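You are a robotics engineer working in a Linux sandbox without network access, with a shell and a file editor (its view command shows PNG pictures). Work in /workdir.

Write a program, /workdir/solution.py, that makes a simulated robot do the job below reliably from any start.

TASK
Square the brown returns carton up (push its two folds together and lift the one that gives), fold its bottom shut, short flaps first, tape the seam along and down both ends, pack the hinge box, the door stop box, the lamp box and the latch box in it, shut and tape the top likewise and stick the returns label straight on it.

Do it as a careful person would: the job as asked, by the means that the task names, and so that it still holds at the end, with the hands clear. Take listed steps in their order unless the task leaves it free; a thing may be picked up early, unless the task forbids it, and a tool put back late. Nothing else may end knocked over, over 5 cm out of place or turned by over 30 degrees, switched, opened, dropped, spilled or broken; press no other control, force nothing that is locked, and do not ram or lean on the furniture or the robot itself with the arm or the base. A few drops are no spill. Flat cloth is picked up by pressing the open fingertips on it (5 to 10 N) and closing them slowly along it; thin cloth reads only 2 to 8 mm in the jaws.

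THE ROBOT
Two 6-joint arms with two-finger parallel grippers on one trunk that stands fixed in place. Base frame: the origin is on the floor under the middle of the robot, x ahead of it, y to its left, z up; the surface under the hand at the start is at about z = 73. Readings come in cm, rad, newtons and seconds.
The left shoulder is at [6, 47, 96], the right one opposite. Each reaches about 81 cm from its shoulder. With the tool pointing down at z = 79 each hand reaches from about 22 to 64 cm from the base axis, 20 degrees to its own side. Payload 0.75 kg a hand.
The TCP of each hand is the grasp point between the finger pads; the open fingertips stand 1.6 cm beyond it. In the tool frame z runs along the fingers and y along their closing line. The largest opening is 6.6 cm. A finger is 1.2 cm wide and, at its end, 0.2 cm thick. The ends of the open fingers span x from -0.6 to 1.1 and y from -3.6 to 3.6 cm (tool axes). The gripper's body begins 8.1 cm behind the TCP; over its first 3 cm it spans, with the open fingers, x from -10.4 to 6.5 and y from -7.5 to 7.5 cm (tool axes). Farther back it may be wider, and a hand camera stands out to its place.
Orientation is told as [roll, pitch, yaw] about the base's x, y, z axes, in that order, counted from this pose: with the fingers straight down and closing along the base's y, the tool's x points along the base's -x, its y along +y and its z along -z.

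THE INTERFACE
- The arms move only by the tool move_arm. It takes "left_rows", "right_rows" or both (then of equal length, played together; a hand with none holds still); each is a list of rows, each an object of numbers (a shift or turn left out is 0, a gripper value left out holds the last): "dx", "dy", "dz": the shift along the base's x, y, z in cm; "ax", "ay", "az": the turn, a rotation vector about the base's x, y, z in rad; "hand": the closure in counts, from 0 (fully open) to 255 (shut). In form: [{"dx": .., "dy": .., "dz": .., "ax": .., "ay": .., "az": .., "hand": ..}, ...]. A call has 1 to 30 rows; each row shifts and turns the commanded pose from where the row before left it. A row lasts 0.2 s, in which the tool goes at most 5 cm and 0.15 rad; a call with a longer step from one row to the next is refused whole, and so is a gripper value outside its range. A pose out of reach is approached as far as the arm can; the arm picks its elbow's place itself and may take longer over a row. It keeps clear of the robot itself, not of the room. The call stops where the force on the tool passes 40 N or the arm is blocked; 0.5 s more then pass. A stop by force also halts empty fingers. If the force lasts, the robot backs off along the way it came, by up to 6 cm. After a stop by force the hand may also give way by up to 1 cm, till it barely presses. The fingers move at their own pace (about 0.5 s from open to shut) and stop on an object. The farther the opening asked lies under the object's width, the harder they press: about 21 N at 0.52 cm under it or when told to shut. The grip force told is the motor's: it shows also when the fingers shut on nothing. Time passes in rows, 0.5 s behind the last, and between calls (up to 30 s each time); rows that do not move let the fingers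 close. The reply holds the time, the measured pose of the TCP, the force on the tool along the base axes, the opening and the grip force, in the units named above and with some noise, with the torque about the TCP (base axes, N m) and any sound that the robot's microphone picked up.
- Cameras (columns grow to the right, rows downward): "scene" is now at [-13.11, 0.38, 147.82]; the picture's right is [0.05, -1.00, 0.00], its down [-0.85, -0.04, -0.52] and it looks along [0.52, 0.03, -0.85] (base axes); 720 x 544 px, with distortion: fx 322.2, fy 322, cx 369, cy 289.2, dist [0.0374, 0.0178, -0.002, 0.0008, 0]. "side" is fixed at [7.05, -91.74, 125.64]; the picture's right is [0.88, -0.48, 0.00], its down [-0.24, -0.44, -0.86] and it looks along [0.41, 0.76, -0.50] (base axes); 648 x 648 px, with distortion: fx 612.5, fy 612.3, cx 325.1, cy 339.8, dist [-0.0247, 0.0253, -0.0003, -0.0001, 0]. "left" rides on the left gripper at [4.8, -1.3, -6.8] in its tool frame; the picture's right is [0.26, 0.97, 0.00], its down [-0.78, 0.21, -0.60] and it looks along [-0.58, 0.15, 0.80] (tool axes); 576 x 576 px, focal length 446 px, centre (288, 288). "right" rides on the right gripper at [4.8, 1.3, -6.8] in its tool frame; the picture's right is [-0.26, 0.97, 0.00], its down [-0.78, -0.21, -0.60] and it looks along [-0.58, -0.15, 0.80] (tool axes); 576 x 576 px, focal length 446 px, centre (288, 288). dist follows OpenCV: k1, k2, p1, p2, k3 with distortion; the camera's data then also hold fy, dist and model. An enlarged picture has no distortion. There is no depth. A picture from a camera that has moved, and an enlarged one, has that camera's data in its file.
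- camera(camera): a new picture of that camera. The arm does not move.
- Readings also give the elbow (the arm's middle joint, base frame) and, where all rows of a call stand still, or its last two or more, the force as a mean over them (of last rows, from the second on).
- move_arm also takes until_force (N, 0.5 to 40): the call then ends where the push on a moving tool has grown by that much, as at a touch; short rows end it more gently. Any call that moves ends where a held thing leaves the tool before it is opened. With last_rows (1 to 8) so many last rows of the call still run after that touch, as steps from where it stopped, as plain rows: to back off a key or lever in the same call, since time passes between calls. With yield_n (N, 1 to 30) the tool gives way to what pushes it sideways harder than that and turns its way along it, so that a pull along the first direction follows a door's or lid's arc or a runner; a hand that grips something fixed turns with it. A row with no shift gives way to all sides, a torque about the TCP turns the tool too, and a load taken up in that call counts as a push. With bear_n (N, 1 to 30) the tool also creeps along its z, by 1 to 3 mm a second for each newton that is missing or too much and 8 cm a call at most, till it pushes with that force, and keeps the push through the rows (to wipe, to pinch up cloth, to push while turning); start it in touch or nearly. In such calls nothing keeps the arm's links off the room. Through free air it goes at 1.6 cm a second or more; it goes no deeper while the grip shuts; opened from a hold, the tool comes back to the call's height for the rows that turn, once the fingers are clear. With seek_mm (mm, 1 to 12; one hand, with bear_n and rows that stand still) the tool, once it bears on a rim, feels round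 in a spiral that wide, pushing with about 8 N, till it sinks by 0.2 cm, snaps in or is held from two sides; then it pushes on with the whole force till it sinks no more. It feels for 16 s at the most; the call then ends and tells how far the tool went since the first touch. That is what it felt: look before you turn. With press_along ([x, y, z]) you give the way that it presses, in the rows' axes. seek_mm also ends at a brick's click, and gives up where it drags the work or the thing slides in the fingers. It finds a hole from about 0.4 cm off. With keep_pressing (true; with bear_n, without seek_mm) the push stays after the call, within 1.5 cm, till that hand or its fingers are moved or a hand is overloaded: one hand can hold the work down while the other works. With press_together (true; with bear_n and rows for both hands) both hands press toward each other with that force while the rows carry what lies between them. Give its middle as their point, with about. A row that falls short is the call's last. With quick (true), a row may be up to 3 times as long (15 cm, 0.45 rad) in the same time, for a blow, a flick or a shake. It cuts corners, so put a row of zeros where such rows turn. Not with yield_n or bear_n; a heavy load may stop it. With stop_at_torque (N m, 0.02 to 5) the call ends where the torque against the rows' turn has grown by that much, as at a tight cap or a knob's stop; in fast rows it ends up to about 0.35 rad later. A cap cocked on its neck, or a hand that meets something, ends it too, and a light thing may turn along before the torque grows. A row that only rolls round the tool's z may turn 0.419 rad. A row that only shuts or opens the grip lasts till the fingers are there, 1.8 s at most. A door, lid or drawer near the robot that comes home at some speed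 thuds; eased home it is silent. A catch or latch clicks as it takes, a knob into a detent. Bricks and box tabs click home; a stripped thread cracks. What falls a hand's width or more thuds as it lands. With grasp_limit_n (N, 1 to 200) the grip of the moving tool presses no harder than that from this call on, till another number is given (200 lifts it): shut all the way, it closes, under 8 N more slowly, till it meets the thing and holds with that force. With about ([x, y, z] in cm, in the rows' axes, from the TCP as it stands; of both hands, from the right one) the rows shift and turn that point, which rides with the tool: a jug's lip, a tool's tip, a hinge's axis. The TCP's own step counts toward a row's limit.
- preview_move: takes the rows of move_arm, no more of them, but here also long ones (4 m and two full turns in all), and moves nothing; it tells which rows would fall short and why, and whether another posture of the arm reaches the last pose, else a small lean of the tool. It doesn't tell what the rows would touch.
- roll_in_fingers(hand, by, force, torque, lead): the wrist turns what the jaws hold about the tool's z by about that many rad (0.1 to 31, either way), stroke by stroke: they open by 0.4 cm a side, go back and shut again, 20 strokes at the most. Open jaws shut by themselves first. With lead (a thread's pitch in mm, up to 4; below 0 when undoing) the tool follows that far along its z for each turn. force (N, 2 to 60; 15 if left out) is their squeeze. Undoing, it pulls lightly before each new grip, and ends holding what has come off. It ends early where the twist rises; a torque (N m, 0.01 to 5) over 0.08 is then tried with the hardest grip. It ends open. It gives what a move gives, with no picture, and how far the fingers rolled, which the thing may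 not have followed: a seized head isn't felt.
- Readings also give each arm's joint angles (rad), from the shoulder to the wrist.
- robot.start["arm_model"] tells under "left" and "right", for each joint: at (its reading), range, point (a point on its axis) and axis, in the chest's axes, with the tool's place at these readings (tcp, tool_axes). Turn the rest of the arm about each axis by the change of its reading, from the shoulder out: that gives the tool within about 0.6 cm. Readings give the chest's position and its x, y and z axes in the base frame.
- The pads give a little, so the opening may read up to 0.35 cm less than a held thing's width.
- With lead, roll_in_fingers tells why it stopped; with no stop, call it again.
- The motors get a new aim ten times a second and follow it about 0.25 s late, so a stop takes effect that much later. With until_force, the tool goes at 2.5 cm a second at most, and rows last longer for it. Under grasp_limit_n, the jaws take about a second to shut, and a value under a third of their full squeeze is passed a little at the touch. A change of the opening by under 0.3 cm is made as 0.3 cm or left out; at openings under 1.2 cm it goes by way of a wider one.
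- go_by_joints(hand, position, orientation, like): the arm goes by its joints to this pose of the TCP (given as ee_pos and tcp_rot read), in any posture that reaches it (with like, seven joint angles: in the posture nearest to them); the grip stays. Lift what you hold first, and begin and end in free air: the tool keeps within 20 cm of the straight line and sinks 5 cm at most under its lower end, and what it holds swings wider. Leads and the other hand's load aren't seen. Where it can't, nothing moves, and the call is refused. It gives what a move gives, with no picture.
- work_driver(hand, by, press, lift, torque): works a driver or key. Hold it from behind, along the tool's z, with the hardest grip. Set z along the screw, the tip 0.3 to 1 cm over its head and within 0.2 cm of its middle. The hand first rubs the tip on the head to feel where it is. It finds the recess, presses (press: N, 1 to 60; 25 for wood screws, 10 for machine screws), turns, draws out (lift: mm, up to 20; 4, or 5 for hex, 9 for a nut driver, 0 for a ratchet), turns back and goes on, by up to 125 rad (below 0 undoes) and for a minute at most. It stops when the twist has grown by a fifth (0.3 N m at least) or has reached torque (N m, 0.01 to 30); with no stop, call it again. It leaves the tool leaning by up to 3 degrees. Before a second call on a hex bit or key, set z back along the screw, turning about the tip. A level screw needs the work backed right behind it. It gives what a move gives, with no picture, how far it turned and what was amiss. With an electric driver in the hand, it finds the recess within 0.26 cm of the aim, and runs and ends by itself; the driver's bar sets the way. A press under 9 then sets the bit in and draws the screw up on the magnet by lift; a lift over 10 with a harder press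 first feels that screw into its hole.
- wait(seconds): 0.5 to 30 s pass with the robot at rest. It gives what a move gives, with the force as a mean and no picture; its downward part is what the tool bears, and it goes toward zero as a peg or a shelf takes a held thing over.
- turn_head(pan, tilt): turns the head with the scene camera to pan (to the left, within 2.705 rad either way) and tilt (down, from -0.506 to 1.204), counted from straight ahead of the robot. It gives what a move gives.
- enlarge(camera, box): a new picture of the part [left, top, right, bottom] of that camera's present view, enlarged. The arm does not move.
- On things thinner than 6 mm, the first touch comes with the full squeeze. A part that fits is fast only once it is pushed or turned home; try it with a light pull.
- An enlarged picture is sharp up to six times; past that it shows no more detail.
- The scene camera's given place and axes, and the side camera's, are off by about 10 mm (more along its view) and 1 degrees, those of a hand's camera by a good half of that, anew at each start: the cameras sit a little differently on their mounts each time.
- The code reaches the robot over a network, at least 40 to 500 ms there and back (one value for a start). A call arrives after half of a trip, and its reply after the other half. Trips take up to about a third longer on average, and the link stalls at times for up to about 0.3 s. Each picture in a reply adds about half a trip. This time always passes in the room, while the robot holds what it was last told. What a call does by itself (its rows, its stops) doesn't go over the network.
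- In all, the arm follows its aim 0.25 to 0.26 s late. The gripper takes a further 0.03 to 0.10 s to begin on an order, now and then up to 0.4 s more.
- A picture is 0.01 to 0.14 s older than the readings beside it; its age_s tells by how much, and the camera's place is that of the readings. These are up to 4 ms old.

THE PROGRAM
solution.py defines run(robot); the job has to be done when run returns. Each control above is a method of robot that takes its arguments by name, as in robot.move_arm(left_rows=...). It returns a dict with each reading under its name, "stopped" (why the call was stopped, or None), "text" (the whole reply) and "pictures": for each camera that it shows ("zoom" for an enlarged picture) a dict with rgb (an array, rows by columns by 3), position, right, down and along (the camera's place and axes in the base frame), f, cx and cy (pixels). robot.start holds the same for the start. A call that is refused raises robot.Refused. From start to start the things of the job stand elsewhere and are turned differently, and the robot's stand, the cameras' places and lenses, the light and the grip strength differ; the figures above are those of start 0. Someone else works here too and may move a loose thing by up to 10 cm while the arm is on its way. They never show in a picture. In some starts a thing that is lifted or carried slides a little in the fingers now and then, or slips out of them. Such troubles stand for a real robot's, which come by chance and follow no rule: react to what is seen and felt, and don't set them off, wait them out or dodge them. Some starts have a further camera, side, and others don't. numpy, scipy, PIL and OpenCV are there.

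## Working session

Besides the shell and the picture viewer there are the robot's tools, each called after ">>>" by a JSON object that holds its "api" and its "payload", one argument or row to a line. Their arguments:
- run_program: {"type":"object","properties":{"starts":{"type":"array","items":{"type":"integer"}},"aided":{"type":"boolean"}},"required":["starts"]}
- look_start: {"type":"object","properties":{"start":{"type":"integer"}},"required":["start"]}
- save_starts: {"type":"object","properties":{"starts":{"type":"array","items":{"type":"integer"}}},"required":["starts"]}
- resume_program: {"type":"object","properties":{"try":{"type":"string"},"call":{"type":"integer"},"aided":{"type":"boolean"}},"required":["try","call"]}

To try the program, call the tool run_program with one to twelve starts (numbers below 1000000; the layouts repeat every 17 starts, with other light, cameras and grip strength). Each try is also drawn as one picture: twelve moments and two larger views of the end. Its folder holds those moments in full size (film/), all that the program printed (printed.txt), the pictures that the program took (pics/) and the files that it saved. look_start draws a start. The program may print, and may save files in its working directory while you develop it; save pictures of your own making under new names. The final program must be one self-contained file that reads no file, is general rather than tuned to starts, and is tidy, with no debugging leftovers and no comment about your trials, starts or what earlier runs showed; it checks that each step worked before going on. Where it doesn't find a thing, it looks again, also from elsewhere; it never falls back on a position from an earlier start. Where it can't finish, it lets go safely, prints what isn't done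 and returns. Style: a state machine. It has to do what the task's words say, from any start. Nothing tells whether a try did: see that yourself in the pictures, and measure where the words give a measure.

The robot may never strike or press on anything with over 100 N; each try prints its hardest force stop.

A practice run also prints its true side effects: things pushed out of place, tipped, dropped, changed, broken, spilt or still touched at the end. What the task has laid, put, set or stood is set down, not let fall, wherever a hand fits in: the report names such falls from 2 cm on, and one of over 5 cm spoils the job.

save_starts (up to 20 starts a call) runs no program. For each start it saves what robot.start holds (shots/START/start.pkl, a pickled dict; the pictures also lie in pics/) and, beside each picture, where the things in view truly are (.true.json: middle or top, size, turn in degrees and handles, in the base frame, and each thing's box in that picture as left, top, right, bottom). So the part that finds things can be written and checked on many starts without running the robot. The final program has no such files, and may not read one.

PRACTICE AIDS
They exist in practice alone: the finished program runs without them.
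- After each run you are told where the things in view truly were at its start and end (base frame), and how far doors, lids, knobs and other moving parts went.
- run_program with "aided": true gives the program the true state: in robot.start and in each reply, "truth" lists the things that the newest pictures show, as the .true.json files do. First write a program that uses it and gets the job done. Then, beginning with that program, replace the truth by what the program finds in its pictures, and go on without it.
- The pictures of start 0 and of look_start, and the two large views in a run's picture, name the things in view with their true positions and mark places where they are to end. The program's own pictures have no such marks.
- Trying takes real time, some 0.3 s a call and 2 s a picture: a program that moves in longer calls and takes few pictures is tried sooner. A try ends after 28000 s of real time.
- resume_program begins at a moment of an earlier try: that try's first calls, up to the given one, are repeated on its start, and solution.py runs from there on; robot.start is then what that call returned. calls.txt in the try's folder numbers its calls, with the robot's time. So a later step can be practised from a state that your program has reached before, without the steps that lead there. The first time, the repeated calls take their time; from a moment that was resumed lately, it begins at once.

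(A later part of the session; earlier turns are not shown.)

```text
truly, at the end (base frame, cm): hinge box middle [40.9, -19.4, 75.0], turned 120.0 degrees; brown returns carton inside top [37.8, -20.6, 73.8], turned -60.0 degrees; door stop box middle [37.0, -14.0, 75.7], turned -57.0 degrees; lamp box middle [31.5, -17.0, 76.6], turned -60.0 degrees; latch box middle [35.2, -22.9, 75.0], turned 122.0 degrees; returns label middle [34.2, -22.7, 83.5], turned -150.0 degrees; blue tape gun middle [47.9, -57.2, 75.9], turned 1.0 degrees; brown returns carton right top flap middle [41.8, -27.7, 82.9], turned to 90.0 degrees (shut 90.0, open 0.0); brown returns carton back top flap middle [34.4, -23.3, 83.3], turned to 90.2 degrees (shut 90.0, open 0.0); brown returns carton right wall middle [44.1, -31.4, 78.2], turned to 87.7 degrees (shut 90.0, open 0.0); brown returns carton back wall middle [30.7, -25.5, 78.2], turned to 92.3 degrees (shut 90.0, open 0.0); brown returns carton right bottom flap middle [41.8, -27.7, 73.5], turned to 89.7 degrees (shut 90.0, open 0.0); brown returns carton back bottom flap middle [34.4, -23.3, 73.2], turned to 90.0 degrees (shut 90.0, open 0.0); brown returns carton front top flap middle [41.6, -18.4, 83.3], turned to 90.2 degrees (shut 90.0, open 0.0); brown returns carton left top flap middle [34.1, -14.0, 82.9], turned to 90.0 degrees (shut 90.0, open 0.0)
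truly, parts that move: brown returns carton front bottom flap turns from 90 (shut) to 0 (open) degrees: 0 at the start, -1.6 to 90.3 on the way, 90 at the end; brown returns carton left bottom flap turns from 90 (shut) to 0 (open) degrees: 0 at the start, 0 to 111.4 on the way, 89.7 at the end; brown returns carton back bottom flap turns from 90 (shut) to 0 (open) degrees: 0 at the start, -16.1 to 90.3 on the way, 90 at the end; brown returns carton left wall turns from 90 (shut) to 0 (open) degrees: 2 at the start, 2 to 135 on the way, 87.7 at the end; brown returns carton back wall turns from 90 (shut) to 0 (open) degrees: 178 at the start, 45 to 178 on the way, 92.3 at the end; brown returns carton right bottom flap turns from 90 (shut) to 0 (open) degrees: -0 at the start, -0.1 to 160 on the way, 89.7 at the end; brown returns carton right wall turns from 90 (shut) to 0 (open) degrees: 2 at the start, 2 to 135 on the way, 87.7 at the end; brown returns carton front top flap turns from 90 (shut) to 0 (open) degrees: 0 at the start, -3.7 to 90.3 on the way, 90.2 at the end
open_up: the carton has not opened
open_up: the carton has not opened
open_up: the carton has not opened
open_up: the carton has not opened
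open_up: the carton has not opened
open_up: the carton has not opened
open_up: the carton has not opened
check_long_flaps: the long flaps are not shut
fetch_gun: a move ended early: stopped in row 17 (right hand): the held thing left the tool; the commanded pose is now the measured one
set_upright: the upper flap is not in the fingers
fold_short_flaps: the right flap does not give

start 40: the program ran to its end; ended at 1397 s after 877 calls; force stops 0; side effects: none; picture: runs/113_start40/film.png
truly, at the start (base frame, cm): brown returns carton middle [43.9, -12.5, 73.2], turned -90.0 degrees; hinge box middle [34.7, 18.7, 74.9], turned -89.0 degrees; brown returns carton inside top [39.5, -12.5, 81.8], turned -90.0 degrees; door stop box middle [34.8, 8.5, 75.4], turned -89.0 degrees; lamp box middle [42.5, 18.7, 76.3], turned -89.0 degrees; latch box middle [42.8, 8.5, 75.1], turned -89.0 degrees; returns label middle [58.1, 14.8, 80.5], turned -124.0 degrees; spares tray middle [38.7, 13.5, 73.6], turned -89.0 degrees; label feeder middle [60.2, 13.4, 76.7], turned -124.0 degrees; brown returns carton left bottom flap middle [34.9, -9.0, 73.9], turned to 0.0 degrees (shut 90.0, open 0.0); brown returns carton front bottom flap middle [34.5, -12.5, 73.2], turned to 0.0 degrees (shut 90.0, open 0.0); brown returns carton back bottom flap middle [34.7, -29.5, 74.2], turned to 0.0 degrees (shut 90.0, open 0.0); brown returns carton left wall middle [43.9, -8.9, 73.9], turned to 2.0 degrees (shut 90.0, open 0.0); brown returns carton back wall middle [44.1, -29.4, 74.2], turned to 178.0 degrees (shut 90.0, open 0.0); brown returns carton left top flap middle [52.9, -8.9, 73.9], turned to 0.0 degrees (shut 90.0, open 0.0); brown returns carton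 front top flap middle [53.3, -12.4, 73.2], turned to 0.0 degrees (shut 90.0, open 0.0)
truly, at the end (base frame, cm): brown returns carton middle [46.6, -18.5, 78.2], turned -56.0 degrees; hinge box middle [41.9, -22.0, 74.8], turned -57.0 degrees; brown returns carton inside top [39.4, -23.3, 73.8], turned -56.0 degrees; door stop box middle [37.5, -16.2, 75.7], turned 131.0 degrees; lamp box middle [32.3, -19.5, 76.6], turned -54.0 degrees; latch box middle [36.6, -25.5, 75.0], turned -55.0 degrees; returns label middle [36.1, -24.9, 83.5], turned -146.0 degrees; brown returns carton back top flap middle [35.8, -25.8, 83.3], turned to 90.2 degrees (shut 90.0, open 0.0); brown returns carton right top flap middle [43.8, -29.9, 82.8], turned to 92.0 degrees (shut 90.0, open 0.0); brown returns carton back wall middle [32.2, -28.2, 78.2], turned to 90.2 degrees (shut 90.0, open 0.0); brown returns carton right wall middle [46.2, -33.5, 78.2], turned to 89.8 degrees (shut 90.0, open 0.0); blue tape gun middle [50.1, -48.8, 75.9], turned 3.0 degrees; brown returns carton back bottom flap middle [35.8, -25.8, 73.2], turned to 90.0 degrees (shut 90.0, open 0.0); brown returns carton front top flap middle [43.0, -20.9, 83.3], turned to 90.2 degrees (shut 90.0, open 0.0); brown returns carton left top flap middle [35.0, -16.8, 82.9], turned to 90.0 degrees (shut 90.0, open 0.0)
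truly, parts that move: brown returns carton left bottom flap turns from 90 (shut) to 0 (open) degrees: 0 at the start, -0.1 to 109.7 on the way, 89.7 at the end; brown returns carton front bottom flap turns from 90 (shut) to 0 (open) degrees: 0 at the start, -0.2 to 90.3 on the way, 90 at the end; brown returns carton back bottom flap turns from 90 (shut) to 0 (open) degrees: 0 at the start, -14 to 90.3 on the way, 90 at the end; brown returns carton left wall turns from 90 (shut) to 0 (open) degrees: 2 at the start, 2 to 135 on the way, 89.8 at the end; brown returns carton back wall turns from 90 (shut) to 0 (open) degrees: 178 at the start, 45 to 178 on the way, 90.2 at the end; brown returns carton left top flap turns from 90 (shut) to 0 (open) degrees: 0 at the start, -1.4 to 106.8 on the way, 90 at the end; brown returns carton front top flap turns from 90 (shut) to 0 (open) degrees: 0 at the start, -2.9 to 90.5 on the way, 90.2 at the end; brown returns carton back top flap turns from 90 (shut) to 0 (open) degrees: 0 at the start, -0.9 to 90.3 on the way, 90.2 at the end
open_up: the carton has not opened
square_up: a move ended early: out of reach

start 41: the program ran to its end; ended at 2014 s after 1139 calls; force stops 1, the hardest at 40 N; side effects: none; picture: runs/113_start41/film.png
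truly, at the start (base frame, cm): brown returns carton middle [45.1, -24.9, 73.2], turned -78.0 degrees; hinge box middle [42.0, 8.3, 74.9], turned 96.0 degrees; brown returns carton inside top [40.7, -25.8, 81.8], turned -78.0 degrees; door stop box middle [40.9, 18.4, 75.4], turned 96.0 degrees; lamp box middle [34.2, 7.4, 76.3], turned 96.0 degrees; latch box middle [32.9, 17.5, 75.1], turned 96.0 degrees; returns label middle [51.8, 9.9, 80.5], turned -83.0 degrees; brown returns carton left bottom flap middle [35.6, -23.3, 73.9], turned to 0.0 degrees (shut 90.0, open 0.0); brown returns carton front bottom flap middle [35.9, -26.8, 73.2], turned to 0.0 degrees (shut 90.0, open 0.0); brown returns carton left wall middle [44.4, -21.5, 73.9], turned to 2.0 degrees (shut 90.0, open 0.0); spares tray middle [37.4, 13.0, 73.6], turned 96.0 degrees; brown returns carton left top flap middle [53.2, -19.6, 73.9], turned to 0.0 degrees (shut 90.0, open 0.0); brown returns carton front top flap middle [54.3, -23.0, 73.2], turned to 0.0 degrees (shut 90.0, open 0.0); brown returns carton back bottom flap middle [39.4, -43.5, 74.2], turned to 0.0 degrees (shut 90.0, open 0.0); label feeder middle [54.4, 10.2, 76.7], turned -83.0 degrees; brown returns carton back wall middle [48.6, -41.5, 74.2], turned to 178.0 degrees (shut 90.0, open 0.0)
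truly, at the end (base frame, cm): hinge box middle [40.7, -19.9, 74.8], turned -60.0 degrees; brown returns carton inside top [38.1, -21.0, 73.8], turned -59.0 degrees; door stop box middle [37.2, -14.2, 75.7], turned -55.0 degrees; lamp box middle [31.8, -17.2, 76.6], turned 123.0 degrees; latch box middle [35.3, -23.2, 75.2], turned -58.0 degrees; returns label middle [34.5, -22.5, 83.5], turned -150.0 degrees; blue tape gun middle [47.5, -59.4, 75.9], turned -3.0 degrees; brown returns carton right top flap middle [42.1, -27.9, 82.9], turned to 90.0 degrees (shut 90.0, open 0.0); brown returns carton back top flap middle [34.4, -23.4, 83.3], turned to 90.2 degrees (shut 90.0, open 0.0); brown returns carton right wall middle [44.3, -31.6, 78.2], turned to 89.5 degrees (shut 90.0, open 0.0); brown returns carton back wall middle [30.7, -25.6, 78.2], turned to 90.5 degrees (shut 90.0, open 0.0); brown returns carton right bottom flap middle [42.1, -27.9, 73.5], turned to 89.7 degrees (shut 90.0, open 0.0); brown returns carton back bottom flap middle [34.4, -23.4, 73.2], turned to 90.0 degrees (shut 90.0, open 0.0); brown returns carton front top flap middle [41.8, -18.8, 83.3], turned to 90.2 degrees (shut 90.0, open 0.0); brown returns carton left top flap middle [34.1, -14.3, 82.9], turned to 90.0 degrees (shut 90.0, open 0.0)
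truly, parts that move: brown returns carton left bottom flap turns from 90 (shut) to 0 (open) degrees: 0 at the start, -0.2 to 111 on the way, 89.7 at the end; brown returns carton front bottom flap turns from 90 (shut) to 0 (open) degrees: 0 at the start, -0.7 to 90.3 on the way, 90 at the end; brown returns carton left wall turns from 90 (shut) to 0 (open) degrees: 2 at the start, 2 to 135 on the way, 89.5 at the end; brown returns carton left top flap turns from 90 (shut) to 0 (open) degrees: 0 at the start, -1.4 to 101.6 on the way, 90 at the end; brown returns carton front top flap turns from 90 (shut) to 0 (open) degrees: 0 at the start, -3.7 to 90.3 on the way, 90.2 at the end; brown returns carton back bottom flap turns from 90 (shut) to 0 (open) degrees: 0 at the start, -19.6 to 90.3 on the way, 90 at the end; brown returns carton back wall turns from 90 (shut) to 0 (open) degrees: 178 at the start, 45 to 178 on the way, 90.5 at the end; brown returns carton right bottom flap turns from 90 (shut) to 0 (open) degrees: -0 at the start, -0 to 161.2 on the way, 89.7 at the end
check_tape: the tape has a gap
stow: a move ended early: stopped in row 3 (right hand): the force on the tool passed its limit at 40 N (the readings are from after the stop); the commanded pose is now the measured one
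check_tape: the tape has a gap
check_tape: the tape has a gap

start 42: the program ran to its end; ended at 1735 s after 1051 calls; force stops 0; side effects: returns gun is still touched; picture: runs/113_start42/film.png
truly, at the start (base frame, cm): brown returns carton middle [37.8, -5.2, 73.2], turned -84.0 degrees; hinge box middle [37.2, 20.4, 74.9], turned 79.0 degrees; brown returns carton inside top [33.4, -5.7, 81.8], turned -84.0 degrees; door stop box middle [39.1, 30.5, 75.4], turned 79.0 degrees; lamp box middle [29.5, 21.9, 76.3], turned 79.0 degrees; latch box middle [31.3, 32.0, 75.1], turned 79.0 degrees; returns label middle [55.6, 23.1, 80.5], turned -115.0 degrees; brown returns carton left bottom flap middle [28.5, -2.7, 73.9], turned to 0.0 degrees (shut 90.0, open 0.0); brown returns carton front bottom flap middle [28.5, -6.2, 73.2], turned to 0.0 degrees (shut 90.0, open 0.0); spares tray middle [34.3, 26.3, 73.6], turned 79.0 degrees; brown returns carton left wall middle [37.4, -1.7, 73.9], turned to 2.0 degrees (shut 90.0, open 0.0); brown returns carton back bottom flap middle [30.3, -23.1, 74.2], turned to 0.0 degrees (shut 90.0, open 0.0); brown returns carton left top flap middle [46.4, -0.7, 73.9], turned to 0.0 degrees (shut 90.0, open 0.0); brown returns carton back wall middle [39.6, -22.1, 74.2], turned to 178.0 degrees (shut 90.0, open 0.0); brown returns carton front top flap middle [47.1, -4.2, 73.2], turned to 0.0 degrees (shut 90.0, open 0.0); label feeder middle [58.0, 21.9, 76.7], turned -115.0 degrees
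truly, at the end (base frame, cm): brown returns carton middle [44.9, -12.7, 78.2], turned -48.0 degrees; hinge box middle [40.6, -16.6, 74.8], turned 131.0 degrees; brown returns carton inside top [38.4, -18.5, 73.8], turned -48.0 degrees; door stop box middle [35.2, -11.5, 75.7], turned -48.0 degrees; lamp box middle [30.7, -15.9, 76.6], turned -49.0 degrees; latch box middle [35.8, -20.6, 75.0], turned -45.0 degrees; returns label middle [55.6, 23.1, 80.5], turned -115.0 degrees; blue tape gun middle [53.7, -52.4, 115.3], turned -26.0 degrees; spares tray middle [34.2, 26.3, 73.6], turned 79.0 degrees; brown returns carton right top flap middle [43.7, -24.1, 82.9], turned to 90.0 degrees (shut 90.0, open 0.0); brown returns carton right wall middle [46.5, -27.4, 78.2], turned to 91.1 degrees (shut 90.0, open 0.0); brown returns carton back top flap middle [35.0, -21.1, 83.3], turned to 90.3 degrees (shut 90.0, open 0.0)
truly, parts that move: brown returns carton left bottom flap turns from 90 (shut) to 0 (open) degrees: 0 at the start, 0 to 110.2 on the way, 89.7 at the end; brown returns carton front bottom flap turns from 90 (shut) to 0 (open) degrees: 0 at the start, -0.8 to 90.3 on the way, 90 at the end; brown returns carton left wall turns from 90 (shut) to 0 (open) degrees: 2 at the start, 2 to 135 on the way, 91.1 at the end; brown returns carton back bottom flap turns from 90 (shut) to 0 (open) degrees: 0 at the start, -13.7 to 90.5 on the way, 90 at the end; brown returns carton left top flap turns from 90 (shut) to 0 (open) degrees: 0 at the start, -1.6 to 92.7 on the way, 90 at the end; brown returns carton back wall turns from 90 (shut) to 0 (open) degrees: 178 at the start, 45 to 178 on the way, 88.9 at the end; brown returns carton front top flap turns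 from 90 (shut) to 0 (open) degrees: 0 at the start, -2.9 to 90.3 on the way, 90.3 at the end; brown returns carton back top flap turns from 90 (shut) to 0 (open) degrees: 0 at the start, -1.9 to 90.3 on the way, 90.3 at the end
return_gun: the tape gun does not sit in the fingers as it should
recover: a move ended early: out of reach
tape_left_end: the tape has not caught on the wall
return_gun: a move ended early: out of reach
check_tape: the tape has a gap
tape_left_end: the tape has not caught on the wall
tape_right_end: the right arm has no free way to [ 57. -38.  98.]
recover: the right arm has no free way to [ 39. -45.  90.]
recover: the right arm has no free way to [ 39. -45.  90.]
recover: the right arm has no free way to [ 39. -45.  90.]
recover: the right arm has no free way to [ 39. -45.  90.]
recover: the right arm has no free way to [ 39. -45.  90.]
recover: the right arm has no free way to [ 39. -45.  90.]
recover: the right arm has no free way to [ 39. -45.  90.]
recover: the right arm has no free way to [ 39. -45.  90.]
recover: the right arm has no free way to [ 39. -45.  90.]
recover: the right arm has no free way to [ 39. -45.  90.]
recover: the right arm has no free way to [ 39. -45.  90.]
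recover: the right arm has no free way to [ 39. -45.  90.]
Not done: shutting and taping its top; sticking the label on.
The hands are not clear: the right arm has no free way to [ 39. -45.  90.]

start 43: the program ran to its end; ended at 1305 s after 830 calls; force stops 0; side effects: none; picture: runs/113_start43/film.png
truly, at the start (base frame, cm): brown returns carton middle [43.1, -12.8, 73.2], turned -91.0 degrees; hinge box middle [29.1, 18.1, 74.9], turned -69.0 degrees; brown returns carton inside top [38.6, -12.7, 81.8], turned -91.0 degrees; door stop box middle [32.9, 8.6, 75.4], turned -69.0 degrees; lamp box middle [36.4, 20.9, 76.3], turned -69.0 degrees; latch box middle [40.3, 11.5, 75.1], turned -69.0 degrees; returns label middle [52.4, 22.3, 80.5], turned -114.0 degrees; brown returns carton front bottom flap middle [33.7, -12.6, 73.2], turned to 0.0 degrees (shut 90.0, open 0.0); brown returns carton left bottom flap middle [34.2, -9.1, 73.9], turned to 0.0 degrees (shut 90.0, open 0.0); brown returns carton left wall middle [43.2, -9.3, 73.9], turned to 2.0 degrees (shut 90.0, open 0.0); spares tray middle [34.7, 14.7, 73.6], turned -69.0 degrees; brown returns carton back bottom flap middle [33.3, -29.6, 74.2], turned to 0.0 degrees (shut 90.0, open 0.0); brown returns carton back wall middle [42.7, -29.8, 74.2], turned to 178.0 degrees (shut 90.0, open 0.0); brown returns carton front top flap middle [52.5, -13.0, 73.2], turned to 0.0 degrees (shut 90.0, open 0.0); brown returns carton left top flap middle [52.2, -9.5, 73.9], turned to 0.0 degrees (shut 90.0, open 0.0); brown returns carton right bottom flap middle [33.6, -33.1, 73.5], turned to -0.0 degrees (shut 90.0, open 0.0)
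truly, at the end (base frame, cm): brown returns carton middle [45.7, -17.1, 78.2], turned -57.0 degrees; hinge box middle [41.1, -20.3, 74.8], turned 121.0 degrees; brown returns carton inside top [38.4, -21.8, 73.8], turned -57.0 degrees; door stop box middle [36.9, -14.6, 75.7], turned 124.0 degrees; lamp box middle [31.8, -18.0, 76.6], turned -55.0 degrees; latch box middle [35.8, -23.8, 75.2], turned -56.0 degrees; returns label middle [34.5, -23.3, 83.5], turned -149.0 degrees; blue tape gun middle [42.3, -50.8, 75.9], turned 12.0 degrees; brown returns carton right top flap middle [42.6, -28.1, 82.9], turned to 90.0 degrees (shut 90.0, open 0.0); brown returns carton back top flap middle [34.5, -23.8, 83.3], turned to 90.2 degrees (shut 90.0, open 0.0); brown returns carton back wall middle [30.8, -26.1, 78.2], turned to 88.4 degrees (shut 90.0, open 0.0); brown returns carton right wall middle [44.9, -31.8, 78.2], turned to 91.6 degrees (shut 90.0, open 0.0); brown returns carton right bottom flap middle [42.6, -28.1, 73.5], turned to 89.7 degrees (shut 90.0, open 0.0); brown returns carton front top flap middle [42.1, -19.4, 83.3], turned to 90.2 degrees (shut 90.0, open 0.0); brown returns carton back bottom flap middle [34.5, -23.8, 73.2], turned to 90.0 degrees (shut 90.0, open 0.0); brown returns carton left top flap middle [33.9, -15.1, 82.9], turned to 90.0 degrees (shut 90.0, open 0.0)
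truly, parts that move: brown returns carton front bottom flap turns from 90 (shut) to 0 (open) degrees: 0 at the start, -1.6 to 90.3 on the way, 90 at the end; brown returns carton left bottom flap turns from 90 (shut) to 0 (open) degrees: 0 at the start, 0 to 104.8 on the way, 89.7 at the end; brown returns carton left wall turns from 90 (shut) to 0 (open) degrees: 2 at the start, 2 to 135 on the way, 91.6 at the end; brown returns carton back bottom flap turns from 90 (shut) to 0 (open) degrees: 0 at the start, -14.9 to 90.3 on the way, 90 at the end; brown returns carton back wall turns from 90 (shut) to 0 (open) degrees: 178 at the start, 45 to 178 on the way, 88.4 at the end; brown returns carton front top flap turns from 90 (shut) to 0 (open) degrees: 0 at the start, -3.9 to 90.3 on the way, 90.2 at the end; brown returns carton left top flap turns from 90 (shut) to 0 (open) degrees: 0 at the start, -1.7 to 101.1 on the way, 90 at the end; brown returns carton right bottom flap turns from 90 (shut) to 0 (open) degrees: -0 at the start, -0.7 to 158.1 on the way, 89.7 at the end
square_up: a move ended early: out of reach
return_gun: a move ended early: out of reach
return_gun: a move ended early: out of reach

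start 45: the program ran to its end; ended at 1370 s after 958 calls; force stops 0; side effects: none; picture: runs/113_start45/film.png
truly, at the start (base frame, cm): brown returns carton middle [41.1, -25.9, 73.2], turned -65.0 degrees; hinge box middle [36.5, 5.3, 74.9], turned 85.0 degrees; brown returns carton inside top [37.1, -27.7, 81.8], turned -65.0 degrees; door stop box middle [37.4, 15.5, 75.4], turned 85.0 degrees; lamp box middle [28.7, 6.0, 76.3], turned 85.0 degrees; latch box middle [29.4, 16.2, 75.1], turned 85.0 degrees; returns label middle [49.1, 4.7, 80.5], turned -69.0 degrees; spares tray middle [33.0, 10.9, 73.6], turned 85.0 degrees; label feeder middle [51.6, 5.6, 76.7], turned -69.0 degrees; brown returns carton left bottom flap middle [31.5, -26.4, 73.9], turned to 0.0 degrees (shut 90.0, open 0.0); brown returns carton front bottom flap middle [32.6, -29.8, 73.2], turned to 0.0 degrees (shut 90.0, open 0.0); brown returns carton left wall middle [39.7, -22.7, 73.9], turned to 2.0 degrees (shut 90.0, open 0.0); brown returns carton left top flap middle [47.8, -18.9, 73.9], turned to 0.0 degrees (shut 90.0, open 0.0); brown returns carton back bottom flap middle [39.7, -45.2, 74.2], turned to 0.0 degrees (shut 90.0, open 0.0); brown returns carton front top flap middle [49.7, -21.9, 73.2], turned to 0.0 degrees (shut 90.0, open 0.0); brown returns carton back wall middle [48.2, -41.3, 74.2], turned to 178.0 degrees (shut 90.0, open 0.0)
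truly, at the end (base frame, cm): hinge box middle [38.7, -21.1, 75.0], turned -55.0 degrees; brown returns carton inside top [36.2, -22.6, 73.8], turned -57.0 degrees; door stop box middle [34.4, -15.1, 75.7], turned 126.0 degrees; lamp box middle [29.3, -18.5, 76.6], turned 126.0 degrees; latch box middle [33.1, -24.7, 75.2], turned -56.0 degrees; returns label middle [49.1, 4.7, 80.5], turned -69.0 degrees; brown returns carton right top flap middle [40.5, -28.8, 82.9], turned to 90.0 degrees (shut 90.0, open 0.0); brown returns carton back top flap middle [32.3, -24.5, 83.3], turned to 90.2 degrees (shut 90.0, open 0.0); brown returns carton right wall middle [42.8, -32.5, 78.2], turned to 91.8 degrees (shut 90.0, open 0.0); blue tape gun middle [42.7, -75.3, 75.9], turned 79.0 degrees; brown returns carton back wall middle [28.7, -26.9, 78.2], turned to 88.2 degrees (shut 90.0, open 0.0); brown returns carton right bottom flap middle [40.5, -28.8, 73.5], turned to 89.7 degrees (shut 90.0, open 0.0); brown returns carton front top flap middle [39.8, -20.2, 83.3], turned to 90.3 degrees (shut 90.0, open 0.0); brown returns carton back bottom flap middle [32.3, -24.5, 73.2], turned to 90.0 degrees (shut 90.0, open 0.0); brown returns carton left top flap middle [31.6, -15.9, 82.9], turned to 90.0 degrees (shut 90.0, open 0.0)
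truly, parts that move: brown returns carton left bottom flap turns from 90 (shut) to 0 (open) degrees: 0 at the start, 0 to 105.3 on the way, 89.7 at the end; brown returns carton front bottom flap turns from 90 (shut) to 0 (open) degrees: 0 at the start, -4.3 to 90.3 on the way, 90 at the end; brown returns carton left wall turns from 90 (shut) to 0 (open) degrees: 2 at the start, 2 to 135 on the way, 91.8 at the end; brown returns carton left top flap turns from 90 (shut) to 0 (open) degrees: 0 at the start, -1.4 to 99 on the way, 90 at the end; brown returns carton back bottom flap turns from 90 (shut) to 0 (open) degrees: 0 at the start, -28.5 to 90.4 on the way, 90 at the end; brown returns carton front top flap turns from 90 (shut) to 0 (open) degrees: 0 at the start, -3.1 to 90.3 on the way, 90.3 at the end; brown returns carton back wall turns from 90 (shut) to 0 (open) degrees: 178 at the start, 45 to 178 on the way, 88.2 at the end; brown returns carton right bottom flap turns from 90 (shut) to 0 (open) degrees: -0 at the start, -0.4 to 162.3 on the way, 89.7 at the end
fold_short_flaps: the right flap does not give
fold_short_flaps: the right flap does not give
return_gun: a move ended early: stopped in row 2 (right hand): the held thing left the tool; the commanded pose is now the measured one
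fetch_gun: the right arm has no posture for [ 42. -85.  83.]
fetch_gun: the right arm has no posture for [ 42. -85.  83.]
fetch_gun: the right arm has no posture for [ 42. -85.  83.]
fetch_gun: the right arm has no posture for [ 42. -85.  83.]
fetch_gun: the right arm has no posture for [ 42. -85.  83.]
fetch_gun: the right arm has no posture for [ 42. -85.  83.]
fetch_gun: the right arm has no posture for [ 42. -85.  83.]
fetch_gun: the right arm has no posture for [ 42. -85.  83.]
fetch_gun: the right arm has no posture for [ 42. -85.  83.]
fetch_gun: the right arm has no posture for [ 42. -85.  83.]
fetch_gun: the right arm has no posture for [ 42. -85.  83.]
fetch_gun: the right arm has no posture for [ 42. -85.  83.]
fetch_gun: the right arm has no posture for [ 42. -85.  83.]
fetch_gun: the right arm has no posture for [ 42. -85.  83.]
fetch_gun: the right arm has no posture for [ 42. -85.  83.]
Not done: shutting and taping its top; sticking the label on.

start 46: the program ran to its end; ended at 1618 s after 1017 calls; force stops 0; side effects: none; picture: runs/113_start46/film.png
truly, at the start (base frame, cm): brown returns carton middle [45.7, -17.2, 73.2], turned -96.0 degrees; hinge box middle [32.2, 16.0, 74.9], turned -99.0 degrees; brown returns carton inside top [41.3, -16.7, 81.8], turned -96.0 degrees; door stop box middle [30.6, 5.9, 75.4], turned -99.0 degrees; lamp box middle [39.9, 14.8, 76.3], turned -99.0 degrees; latch box middle [38.5, 4.7, 75.1], turned -99.0 degrees; returns label middle [54.4, 10.2, 80.5], turned -107.0 degrees; spares tray middle [35.3, 10.3, 73.6], turned -99.0 degrees; brown returns carton front bottom flap middle [36.4, -16.2, 73.2], turned to 0.0 degrees (shut 90.0, open 0.0); brown returns carton left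 bottom flap middle [37.2, -12.7, 73.9], turned to 0.0 degrees (shut 90.0, open 0.0); brown returns carton back bottom flap middle [34.6, -33.0, 74.2], turned to 0.0 degrees (shut 90.0, open 0.0); brown returns carton left wall middle [46.1, -13.7, 73.9], turned to 2.0 degrees (shut 90.0, open 0.0); brown returns carton back wall middle [43.9, -34.1, 74.2], turned to 178.0 degrees (shut 90.0, open 0.0); label feeder middle [56.9, 9.4, 76.7], turned -107.0 degrees; brown returns carton left top flap middle [55.1, -14.7, 73.9], turned to 0.0 degrees (shut 90.0, open 0.0); brown returns carton front top flap middle [55.1, -18.2, 73.2], turned to 0.0 degrees (shut 90.0, open 0.0)
truly, at the end (base frame, cm): brown returns carton middle [45.0, -16.5, 78.2], turned -58.0 degrees; hinge box middle [40.8, -19.9, 75.0], turned 123.0 degrees; brown returns carton inside top [37.6, -21.2, 73.8], turned -58.0 degrees; door stop box middle [36.7, -14.2, 75.7], turned -59.0 degrees; lamp box middle [30.8, -17.7, 76.6], turned 124.0 degrees; latch box middle [35.2, -23.4, 75.2], turned -56.0 degrees; returns label middle [34.2, -22.9, 83.5], turned -148.0 degrees; blue tape gun middle [43.7, -65.7, 75.9], turned 5.0 degrees; brown returns carton right top flap middle [41.8, -27.8, 82.9], turned to 90.0 degrees (shut 90.0, open 0.0); brown returns carton back top flap middle [33.9, -23.5, 83.3], turned to 90.2 degrees (shut 90.0, open 0.0); brown returns carton right wall middle [44.1, -31.5, 78.2], turned to 89.8 degrees (shut 90.0, open 0.0); brown returns carton back wall middle [30.3, -25.8, 78.2], turned to 90.2 degrees (shut 90.0, open 0.0); brown returns carton back bottom flap middle [33.9, -23.5, 73.2], turned to 90.0 degrees (shut 90.0, open 0.0); brown returns carton front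 top flap middle [41.3, -18.8, 83.3], turned to 90.2 degrees (shut 90.0, open 0.0); brown returns carton left top flap middle [33.4, -14.5, 82.9], turned to 90.0 degrees (shut 90.0, open 0.0)
truly, parts that move: brown returns carton front bottom flap turns from 90 (shut) to 0 (open) degrees: 0 at the start, -1.6 to 90.3 on the way, 90 at the end; brown returns carton left bottom flap turns from 90 (shut) to 0 (open) degrees: 0 at the start, -0.1 to 107.3 on the way, 89.7 at the end; brown returns carton back bottom flap turns from 90 (shut) to 0 (open) degrees: 0 at the start, -17.5 to 90.3 on the way, 90 at the end; brown returns carton left wall turns from 90 (shut) to 0 (open) degrees: 2 at the start, 2 to 135 on the way, 89.8 at the end; brown returns carton back wall turns from 90 (shut) to 0 (open) degrees: 178 at the start, 45 to 178 on the way, 90.2 at the end; brown returns carton left top flap turns from 90 (shut) to 0 (open) degrees: 0 at the start, -1.6 to 104.3 on the way, 90 at the end; brown returns carton front top flap turns from 90 (shut) to 0 (open) degrees: 0 at the start, -3.2 to 90.3 on the way, 90.2 at the end; brown returns carton back top flap turns from 90 (shut) to 0 (open) degrees: 0 at the start, -7.8 to 90.3 on the way, 90.2 at the end
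open_up: the carton has not opened
open_up: the carton has not opened
tape_left_end: the tape has not caught on the wall

start 48: the program ran to its end; ended at 1242 s after 828 calls; force stops 0; side effects: none; picture: runs/113_start48/film.png
truly, at the start (base frame, cm): brown returns carton middle [42.0, -11.8, 73.2], turned -90.0 degrees; hinge box middle [32.9, 24.1, 74.9], turned -95.0 degrees; brown returns carton inside top [37.5, -11.8, 81.8], turned -90.0 degrees; door stop box middle [31.9, 13.9, 75.4], turned -95.0 degrees; lamp box middle [40.7, 23.3, 76.3], turned -95.0 degrees; latch box middle [39.9, 13.1, 75.1], turned -95.0 degrees; returns label middle [51.9, 15.7, 80.5], turned -90.0 degrees; brown returns carton left bottom flap middle [33.0, -8.3, 73.9], turned to 0.0 degrees (shut 90.0, open 0.0); brown returns carton front bottom flap middle [32.6, -11.8, 73.2], turned to 0.0 degrees (shut 90.0, open 0.0); brown returns carton left wall middle [42.0, -8.3, 73.9], turned to 2.0 degrees (shut 90.0, open 0.0); spares tray middle [36.4, 18.5, 73.6], turned -95.0 degrees; brown returns carton left top flap middle [51.0, -8.3, 73.9], turned to 0.0 degrees (shut 90.0, open 0.0); brown returns carton back bottom flap middle [32.6, -28.8, 74.2], turned to 0.0 degrees (shut 90.0, open 0.0); brown returns carton front top flap middle [51.4, -11.8, 73.2], turned to 0.0 degrees (shut 90.0, open 0.0); label feeder middle [54.5, 15.7, 76.7], turned -90.0 degrees; brown returns carton back wall middle [42.0, -28.8, 74.2], turned to 178.0 degrees (shut 90.0, open 0.0)
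truly, at the end (base frame, cm): hinge box middle [39.9, -20.3, 74.8], turned 121.0 degrees; brown returns carton inside top [37.1, -21.6, 73.8], turned -58.0 degrees; door stop box middle [35.9, -14.5, 75.7], turned 123.0 degrees; lamp box middle [30.7, -17.6, 76.6], turned -54.0 degrees; latch box middle [34.5, -23.8, 75.2], turned 122.0 degrees; returns label middle [33.7, -23.4, 83.5], turned -148.0 degrees; blue tape gun middle [43.1, -56.0, 75.9], turned 10.0 degrees; brown returns carton right top flap middle [41.3, -28.3, 82.9], turned to 89.9 degrees (shut 90.0, open 0.0); brown returns carton back top flap middle [33.5, -24.0, 83.3], turned to 90.2 degrees (shut 90.0, open 0.0); brown returns carton right wall middle [43.6, -32.0, 78.2], turned to 89.7 degrees (shut 90.0, open 0.0); brown returns carton back wall middle [29.8, -26.3, 78.2], turned to 90.3 degrees (shut 90.0, open 0.0); brown returns carton right bottom flap middle [41.3, -28.3, 73.5], turned to 89.7 degrees (shut 90.0, open 0.0); brown returns carton front top flap middle [40.8, -19.3, 83.3], turned to 90.2 degrees (shut 90.0, open 0.0); brown returns carton back bottom flap middle [33.5, -24.0, 73.2], turned to 90.0 degrees (shut 90.0, open 0.0); spares tray middle [36.4, 18.5, 73.6], turned -95.0 degrees; brown returns carton left top flap middle [33.0, -15.0, 82.9], turned to 89.9 degrees (shut 90.0, open 0.0)
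truly, parts that move: brown returns carton left bottom flap turns from 90 (shut) to 0 (open) degrees: 0 at the start, 0 to 107.6 on the way, 89.7 at the end; brown returns carton front bottom flap turns from 90 (shut) to 0 (open) degrees: 0 at the start, -1.5 to 90.3 on the way, 90 at the end; brown returns carton left wall turns from 90 (shut) to 0 (open) degrees: 2 at the start, 2 to 132.9 on the way, 89.7 at the end; brown returns carton left top flap turns from 90 (shut) to 0 (open) degrees: 0 at the start, -1.4 to 102.2 on the way, 89.9 at the end; brown returns carton back bottom flap turns from 90 (shut) to 0 (open) degrees: 0 at the start, -24.9 to 90.4 on the way, 90 at the end; brown returns carton front top flap turns from 90 (shut) to 0 (open) degrees: 0 at the start, -3.2 to 90.4 on the way, 90.2 at the end; brown returns carton back wall turns from 90 (shut) to 0 (open) degrees: 178 at the start, 47.1 to 178 on the way, 90.3 at the end; brown returns carton right bottom flap turns from 90 (shut) to 0 (open) degrees: -0 at the start, -0 to 158.9 on the way, 89.7 at the end
square_up: a move ended early: out of reach
fold_short_flaps: the right flap does not give

start 49: the program ran to its end; ended at 1223 s after 841 calls; force stops 0; side effects: none; picture: runs/113_start49/film.png
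truly, at the start (base frame, cm): brown returns carton middle [45.1, -15.0, 73.2], turned -90.0 degrees; hinge box middle [41.2, 13.1, 74.9], turned 75.0 degrees; brown returns carton inside top [40.6, -15.0, 81.8], turned -90.0 degrees; door stop box middle [43.9, 23.0, 75.4], turned 75.0 degrees; lamp box middle [33.7, 15.2, 76.3], turned 75.0 degrees; latch box middle [36.2, 25.1, 75.1], turned 75.0 degrees; returns label middle [58.4, 6.0, 80.5], turned -90.0 degrees; brown returns carton left bottom flap middle [36.1, -11.5, 73.9], turned to 0.0 degrees (shut 90.0, open 0.0); brown returns carton front bottom flap middle [35.7, -15.0, 73.2], turned to 0.0 degrees (shut 90.0, open 0.0); brown returns carton left wall middle [45.0, -11.5, 73.9], turned to 2.0 degrees (shut 90.0, open 0.0); spares tray middle [38.7, 19.2, 73.6], turned 75.0 degrees; brown returns carton back bottom flap middle [35.7, -32.0, 74.2], turned to 0.0 degrees (shut 90.0, open 0.0); brown returns carton back wall middle [45.1, -32.0, 74.2], turned to 178.0 degrees (shut 90.0, open 0.0); brown returns carton left top flap middle [54.0, -11.4, 73.9], turned to 0.0 degrees (shut 90.0, open 0.0); brown returns carton right bottom flap middle [36.1, -35.5, 73.5], turned to -0.0 degrees (shut 90.0, open 0.0); brown returns carton front top flap middle [54.4, -14.9, 73.2], turned to 0.0 degrees (shut 90.0, open 0.0)
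truly, at the end (base frame, cm): hinge box middle [39.4, -21.9, 75.0], turned -62.0 degrees; brown returns carton inside top [36.4, -23.2, 73.8], turned -62.0 degrees; door stop box middle [36.1, -15.8, 75.7], turned -60.0 degrees; lamp box middle [30.4, -19.2, 76.6], turned -61.0 degrees; latch box middle [33.6, -25.3, 75.2], turned -63.0 degrees; returns label middle [32.6, -24.4, 83.5], turned -153.0 degrees; brown returns carton right top flap middle [40.1, -30.0, 82.9], turned to 89.9 degrees (shut 90.0, open 0.0); brown returns carton right wall middle [42.1, -33.8, 78.2], turned to 90.7 degrees (shut 90.0, open 0.0); brown returns carton back top flap middle [32.5, -25.1, 83.3], turned to 90.2 degrees (shut 90.0, open 0.0); brown returns carton back wall middle [28.7, -27.1, 78.2], turned to 89.3 degrees (shut 90.0, open 0.0); blue tape gun middle [48.7, -60.9, 75.9], turned 6.0 degrees; brown returns carton right bottom flap middle [40.1, -30.0, 73.5], turned to 89.7 degrees (shut 90.0, open 0.0); brown returns carton front top flap middle [40.3, -21.1, 83.3], turned to 90.1 degrees (shut 90.0, open 0.0); brown returns carton back bottom flap middle [32.5, -25.1, 73.2], turned to 90.0 degrees (shut 90.0, open 0.0); brown returns carton left top flap middle [32.6, -16.2, 82.9], turned to 89.9 degrees (shut 90.0, open 0.0); spares tray middle [38.7, 19.2, 73.6], turned 75.0 degrees
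truly, parts that move: brown returns carton left bottom flap turns from 90 (shut) to 0 (open) degrees: 0 at the start, -0.1 to 104.7 on the way, 89.7 at the end; brown returns carton front bottom flap turns from 90 (shut) to 0 (open) degrees: 0 at the start, 0 to 90.3 on the way, 90 at the end; brown returns carton left wall turns from 90 (shut) to 0 (open) degrees: 2 at the start, 2 to 135 on the way, 90.7 at the end; brown returns carton back bottom flap turns from 90 (shut) to 0 (open) degrees: 0 at the start, -24.8 to 90.4 on the way, 90 at the end; brown returns carton back wall turns from 90 (shut) to 0 (open) degrees: 178 at the start, 45 to 178 on the way, 89.3 at the end; brown returns carton left top flap turns from 90 (shut) to 0 (open) degrees: 0 at the start, -1.4 to 100.7 on the way, 89.9 at the end; brown returns carton right bottom flap turns from 90 (shut) to 0 (open) degrees: -0 at the start, -0.1 to 155.6 on the way, 89.7 at the end; brown returns carton front top flap turns from 90 (shut) to 0 (open) degrees: 0 at the start, -2.9 to 90.3 on the way, 90.1 at the end
open_up: the carton has not opened
fold_short_flaps: the right flap does not give

start 50: the program ran to its end; ended at 1121 s after 802 calls; force stops 0; side effects: returns gun is still touched; picture: runs/113_start50/film.png
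truly, at the start (base frame, cm): brown returns carton middle [44.1, -11.3, 73.2], turned -76.0 degrees; hinge box middle [45.2, 33.6, 74.9], turned -175.0 degrees; brown returns carton inside top [39.7, -12.4, 81.8], turned -76.0 degrees; door stop box middle [35.0, 32.8, 75.4], turned -175.0 degrees; lamp box middle [45.8, 25.8, 76.3], turned -175.0 degrees; latch box middle [35.7, 24.8, 75.1], turned -175.0 degrees; returns label middle [58.5, 22.5, 80.5], turned -106.0 degrees; brown returns carton left bottom flap middle [34.5, -10.0, 73.9], turned to 0.0 degrees (shut 90.0, open 0.0); brown returns carton left wall middle [43.2, -7.9, 73.9], turned to 2.0 degrees (shut 90.0, open 0.0); brown returns carton front bottom flap middle [34.9, -13.5, 73.2], turned to 0.0 degrees (shut 90.0, open 0.0); brown returns carton left top flap middle [52.0, -5.8, 73.9], turned to 0.0 degrees (shut 90.0, open 0.0); brown returns carton front top flap middle [53.2, -9.1, 73.2], turned to 0.0 degrees (shut 90.0, open 0.0); spares tray middle [40.3, 29.2, 73.6], turned -175.0 degrees; brown returns carton back bottom flap middle [38.9, -30.0, 74.2], turned to 0.0 degrees (shut 90.0, open 0.0); brown returns carton back wall middle [48.0, -27.8, 74.2], turned to 178.0 degrees (shut 90.0, open 0.0); brown returns carton back top flap middle [57.2, -25.6, 74.2], turned to 0.0 degrees (shut 90.0, open 0.0)
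truly, at the end (base frame, cm): brown returns carton middle [45.4, -17.1, 78.2], turned -60.0 degrees; hinge box middle [40.6, -20.3, 75.0], turned 122.0 degrees; brown returns carton inside top [37.9, -21.5, 73.8], turned -60.0 degrees; door stop box middle [37.0, -14.8, 75.7], turned -59.0 degrees; lamp box middle [31.5, -17.5, 76.6], turned 122.0 degrees; latch box middle [35.0, -23.5, 75.0], turned -59.0 degrees; returns label middle [58.5, 22.5, 80.5], turned -106.0 degrees; blue tape gun middle [49.3, -37.0, 95.5], turned 47.0 degrees; brown returns carton right top flap middle [41.9, -28.3, 82.9], turned to 90.3 degrees (shut 90.0, open 0.0); brown returns carton right wall middle [44.1, -32.0, 78.2], turned to 89.7 degrees (shut 90.0, open 0.0); brown returns carton back top flap middle [34.2, -23.7, 83.3], turned to 90.2 degrees (shut 90.0, open 0.0); brown returns carton front top flap middle [41.7, -19.3, 83.3], turned to 90.3 degrees (shut 90.0, open 0.0); brown returns carton back wall middle [30.5, -25.9, 78.2], turned to 90.3 degrees (shut 90.0, open 0.0); brown returns carton back bottom flap middle [34.2, -23.7, 73.2], turned to 90.0 degrees (shut 90.0, open 0.0); brown returns carton front bottom flap middle [41.7, -19.3, 73.2], turned to 90.0 degrees (shut 90.0, open 0.0); brown returns carton left top flap middle [34.0, -14.7, 82.9], turned to 90.0 degrees (shut 90.0, open 0.0)
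truly, parts that move: brown returns carton left bottom flap turns from 90 (shut) to 0 (open) degrees: 0 at the start, -0.2 to 111.5 on the way, 89.7 at the end; brown returns carton left wall turns from 90 (shut) to 0 (open) degrees: 2 at the start, 2 to 131.9 on the way, 89.7 at the end; brown returns carton front bottom flap turns from 90 (shut) to 0 (open) degrees: 0 at the start, -1.5 to 90.3 on the way, 90 at the end; brown returns carton left top flap turns from 90 (shut) to 0 (open) degrees: 0 at the start, -1.6 to 102.9 on the way, 90 at the end; brown returns carton front top flap turns from 90 (shut) to 0 (open) degrees: 0 at the start, -3.3 to 90.4 on the way, 90.3 at the end; brown returns carton back bottom flap turns from 90 (shut) to 0 (open) degrees: 0 at the start, -19.7 to 90.3 on the way, 90 at the end; brown returns carton back wall turns from 90 (shut) to 0 (open) degrees: 178 at the start, 48.1 to 178 on the way, 90.3 at the end; brown returns carton back top flap turns from 90 (shut) to 0 (open) degrees: 0 at the start, -3.3 to 90.3 on the way, 90.2 at the end
return_gun: the right arm has no free way to [ 45. -49.  90.]
recover: the right arm has no free way to [ 45. -49.  90.]
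recover: the right arm has no free way to [ 45. -49.  90.]
recover: the right arm has no free way to [ 45. -49.  90.]
recover: the right arm has no free way to [ 45. -49.  90.]
recover: the right arm has no free way to [ 45. -49.  90.]
recover: the right arm has no free way to [ 45. -49.  90.]
recover: the right arm has no free way to [ 45. -49.  90.]
recover: the right arm has no free way to [ 45. -49.  90.]
recover: the right arm has no free way to [ 45. -49.  90.]
recover: the right arm has no free way to [ 45. -49.  90.]
recover: the right arm has no free way to [ 45. -49.  90.]
recover: the right arm has no free way to [ 45. -49.  90.]
recover: the right arm has no free way to [ 45. -49.  90.]
recover: the right arm has no free way to [ 45. -49.  90.]
recover: the right arm has no free way to [ 45. -49.  90.]
recover: the right arm has no free way to [ 45. -49.  90.]
Not done: shutting and taping its top; sticking the label on.
The hands are not clear: the right arm has no free way to [ 45. -49.  90.]
```

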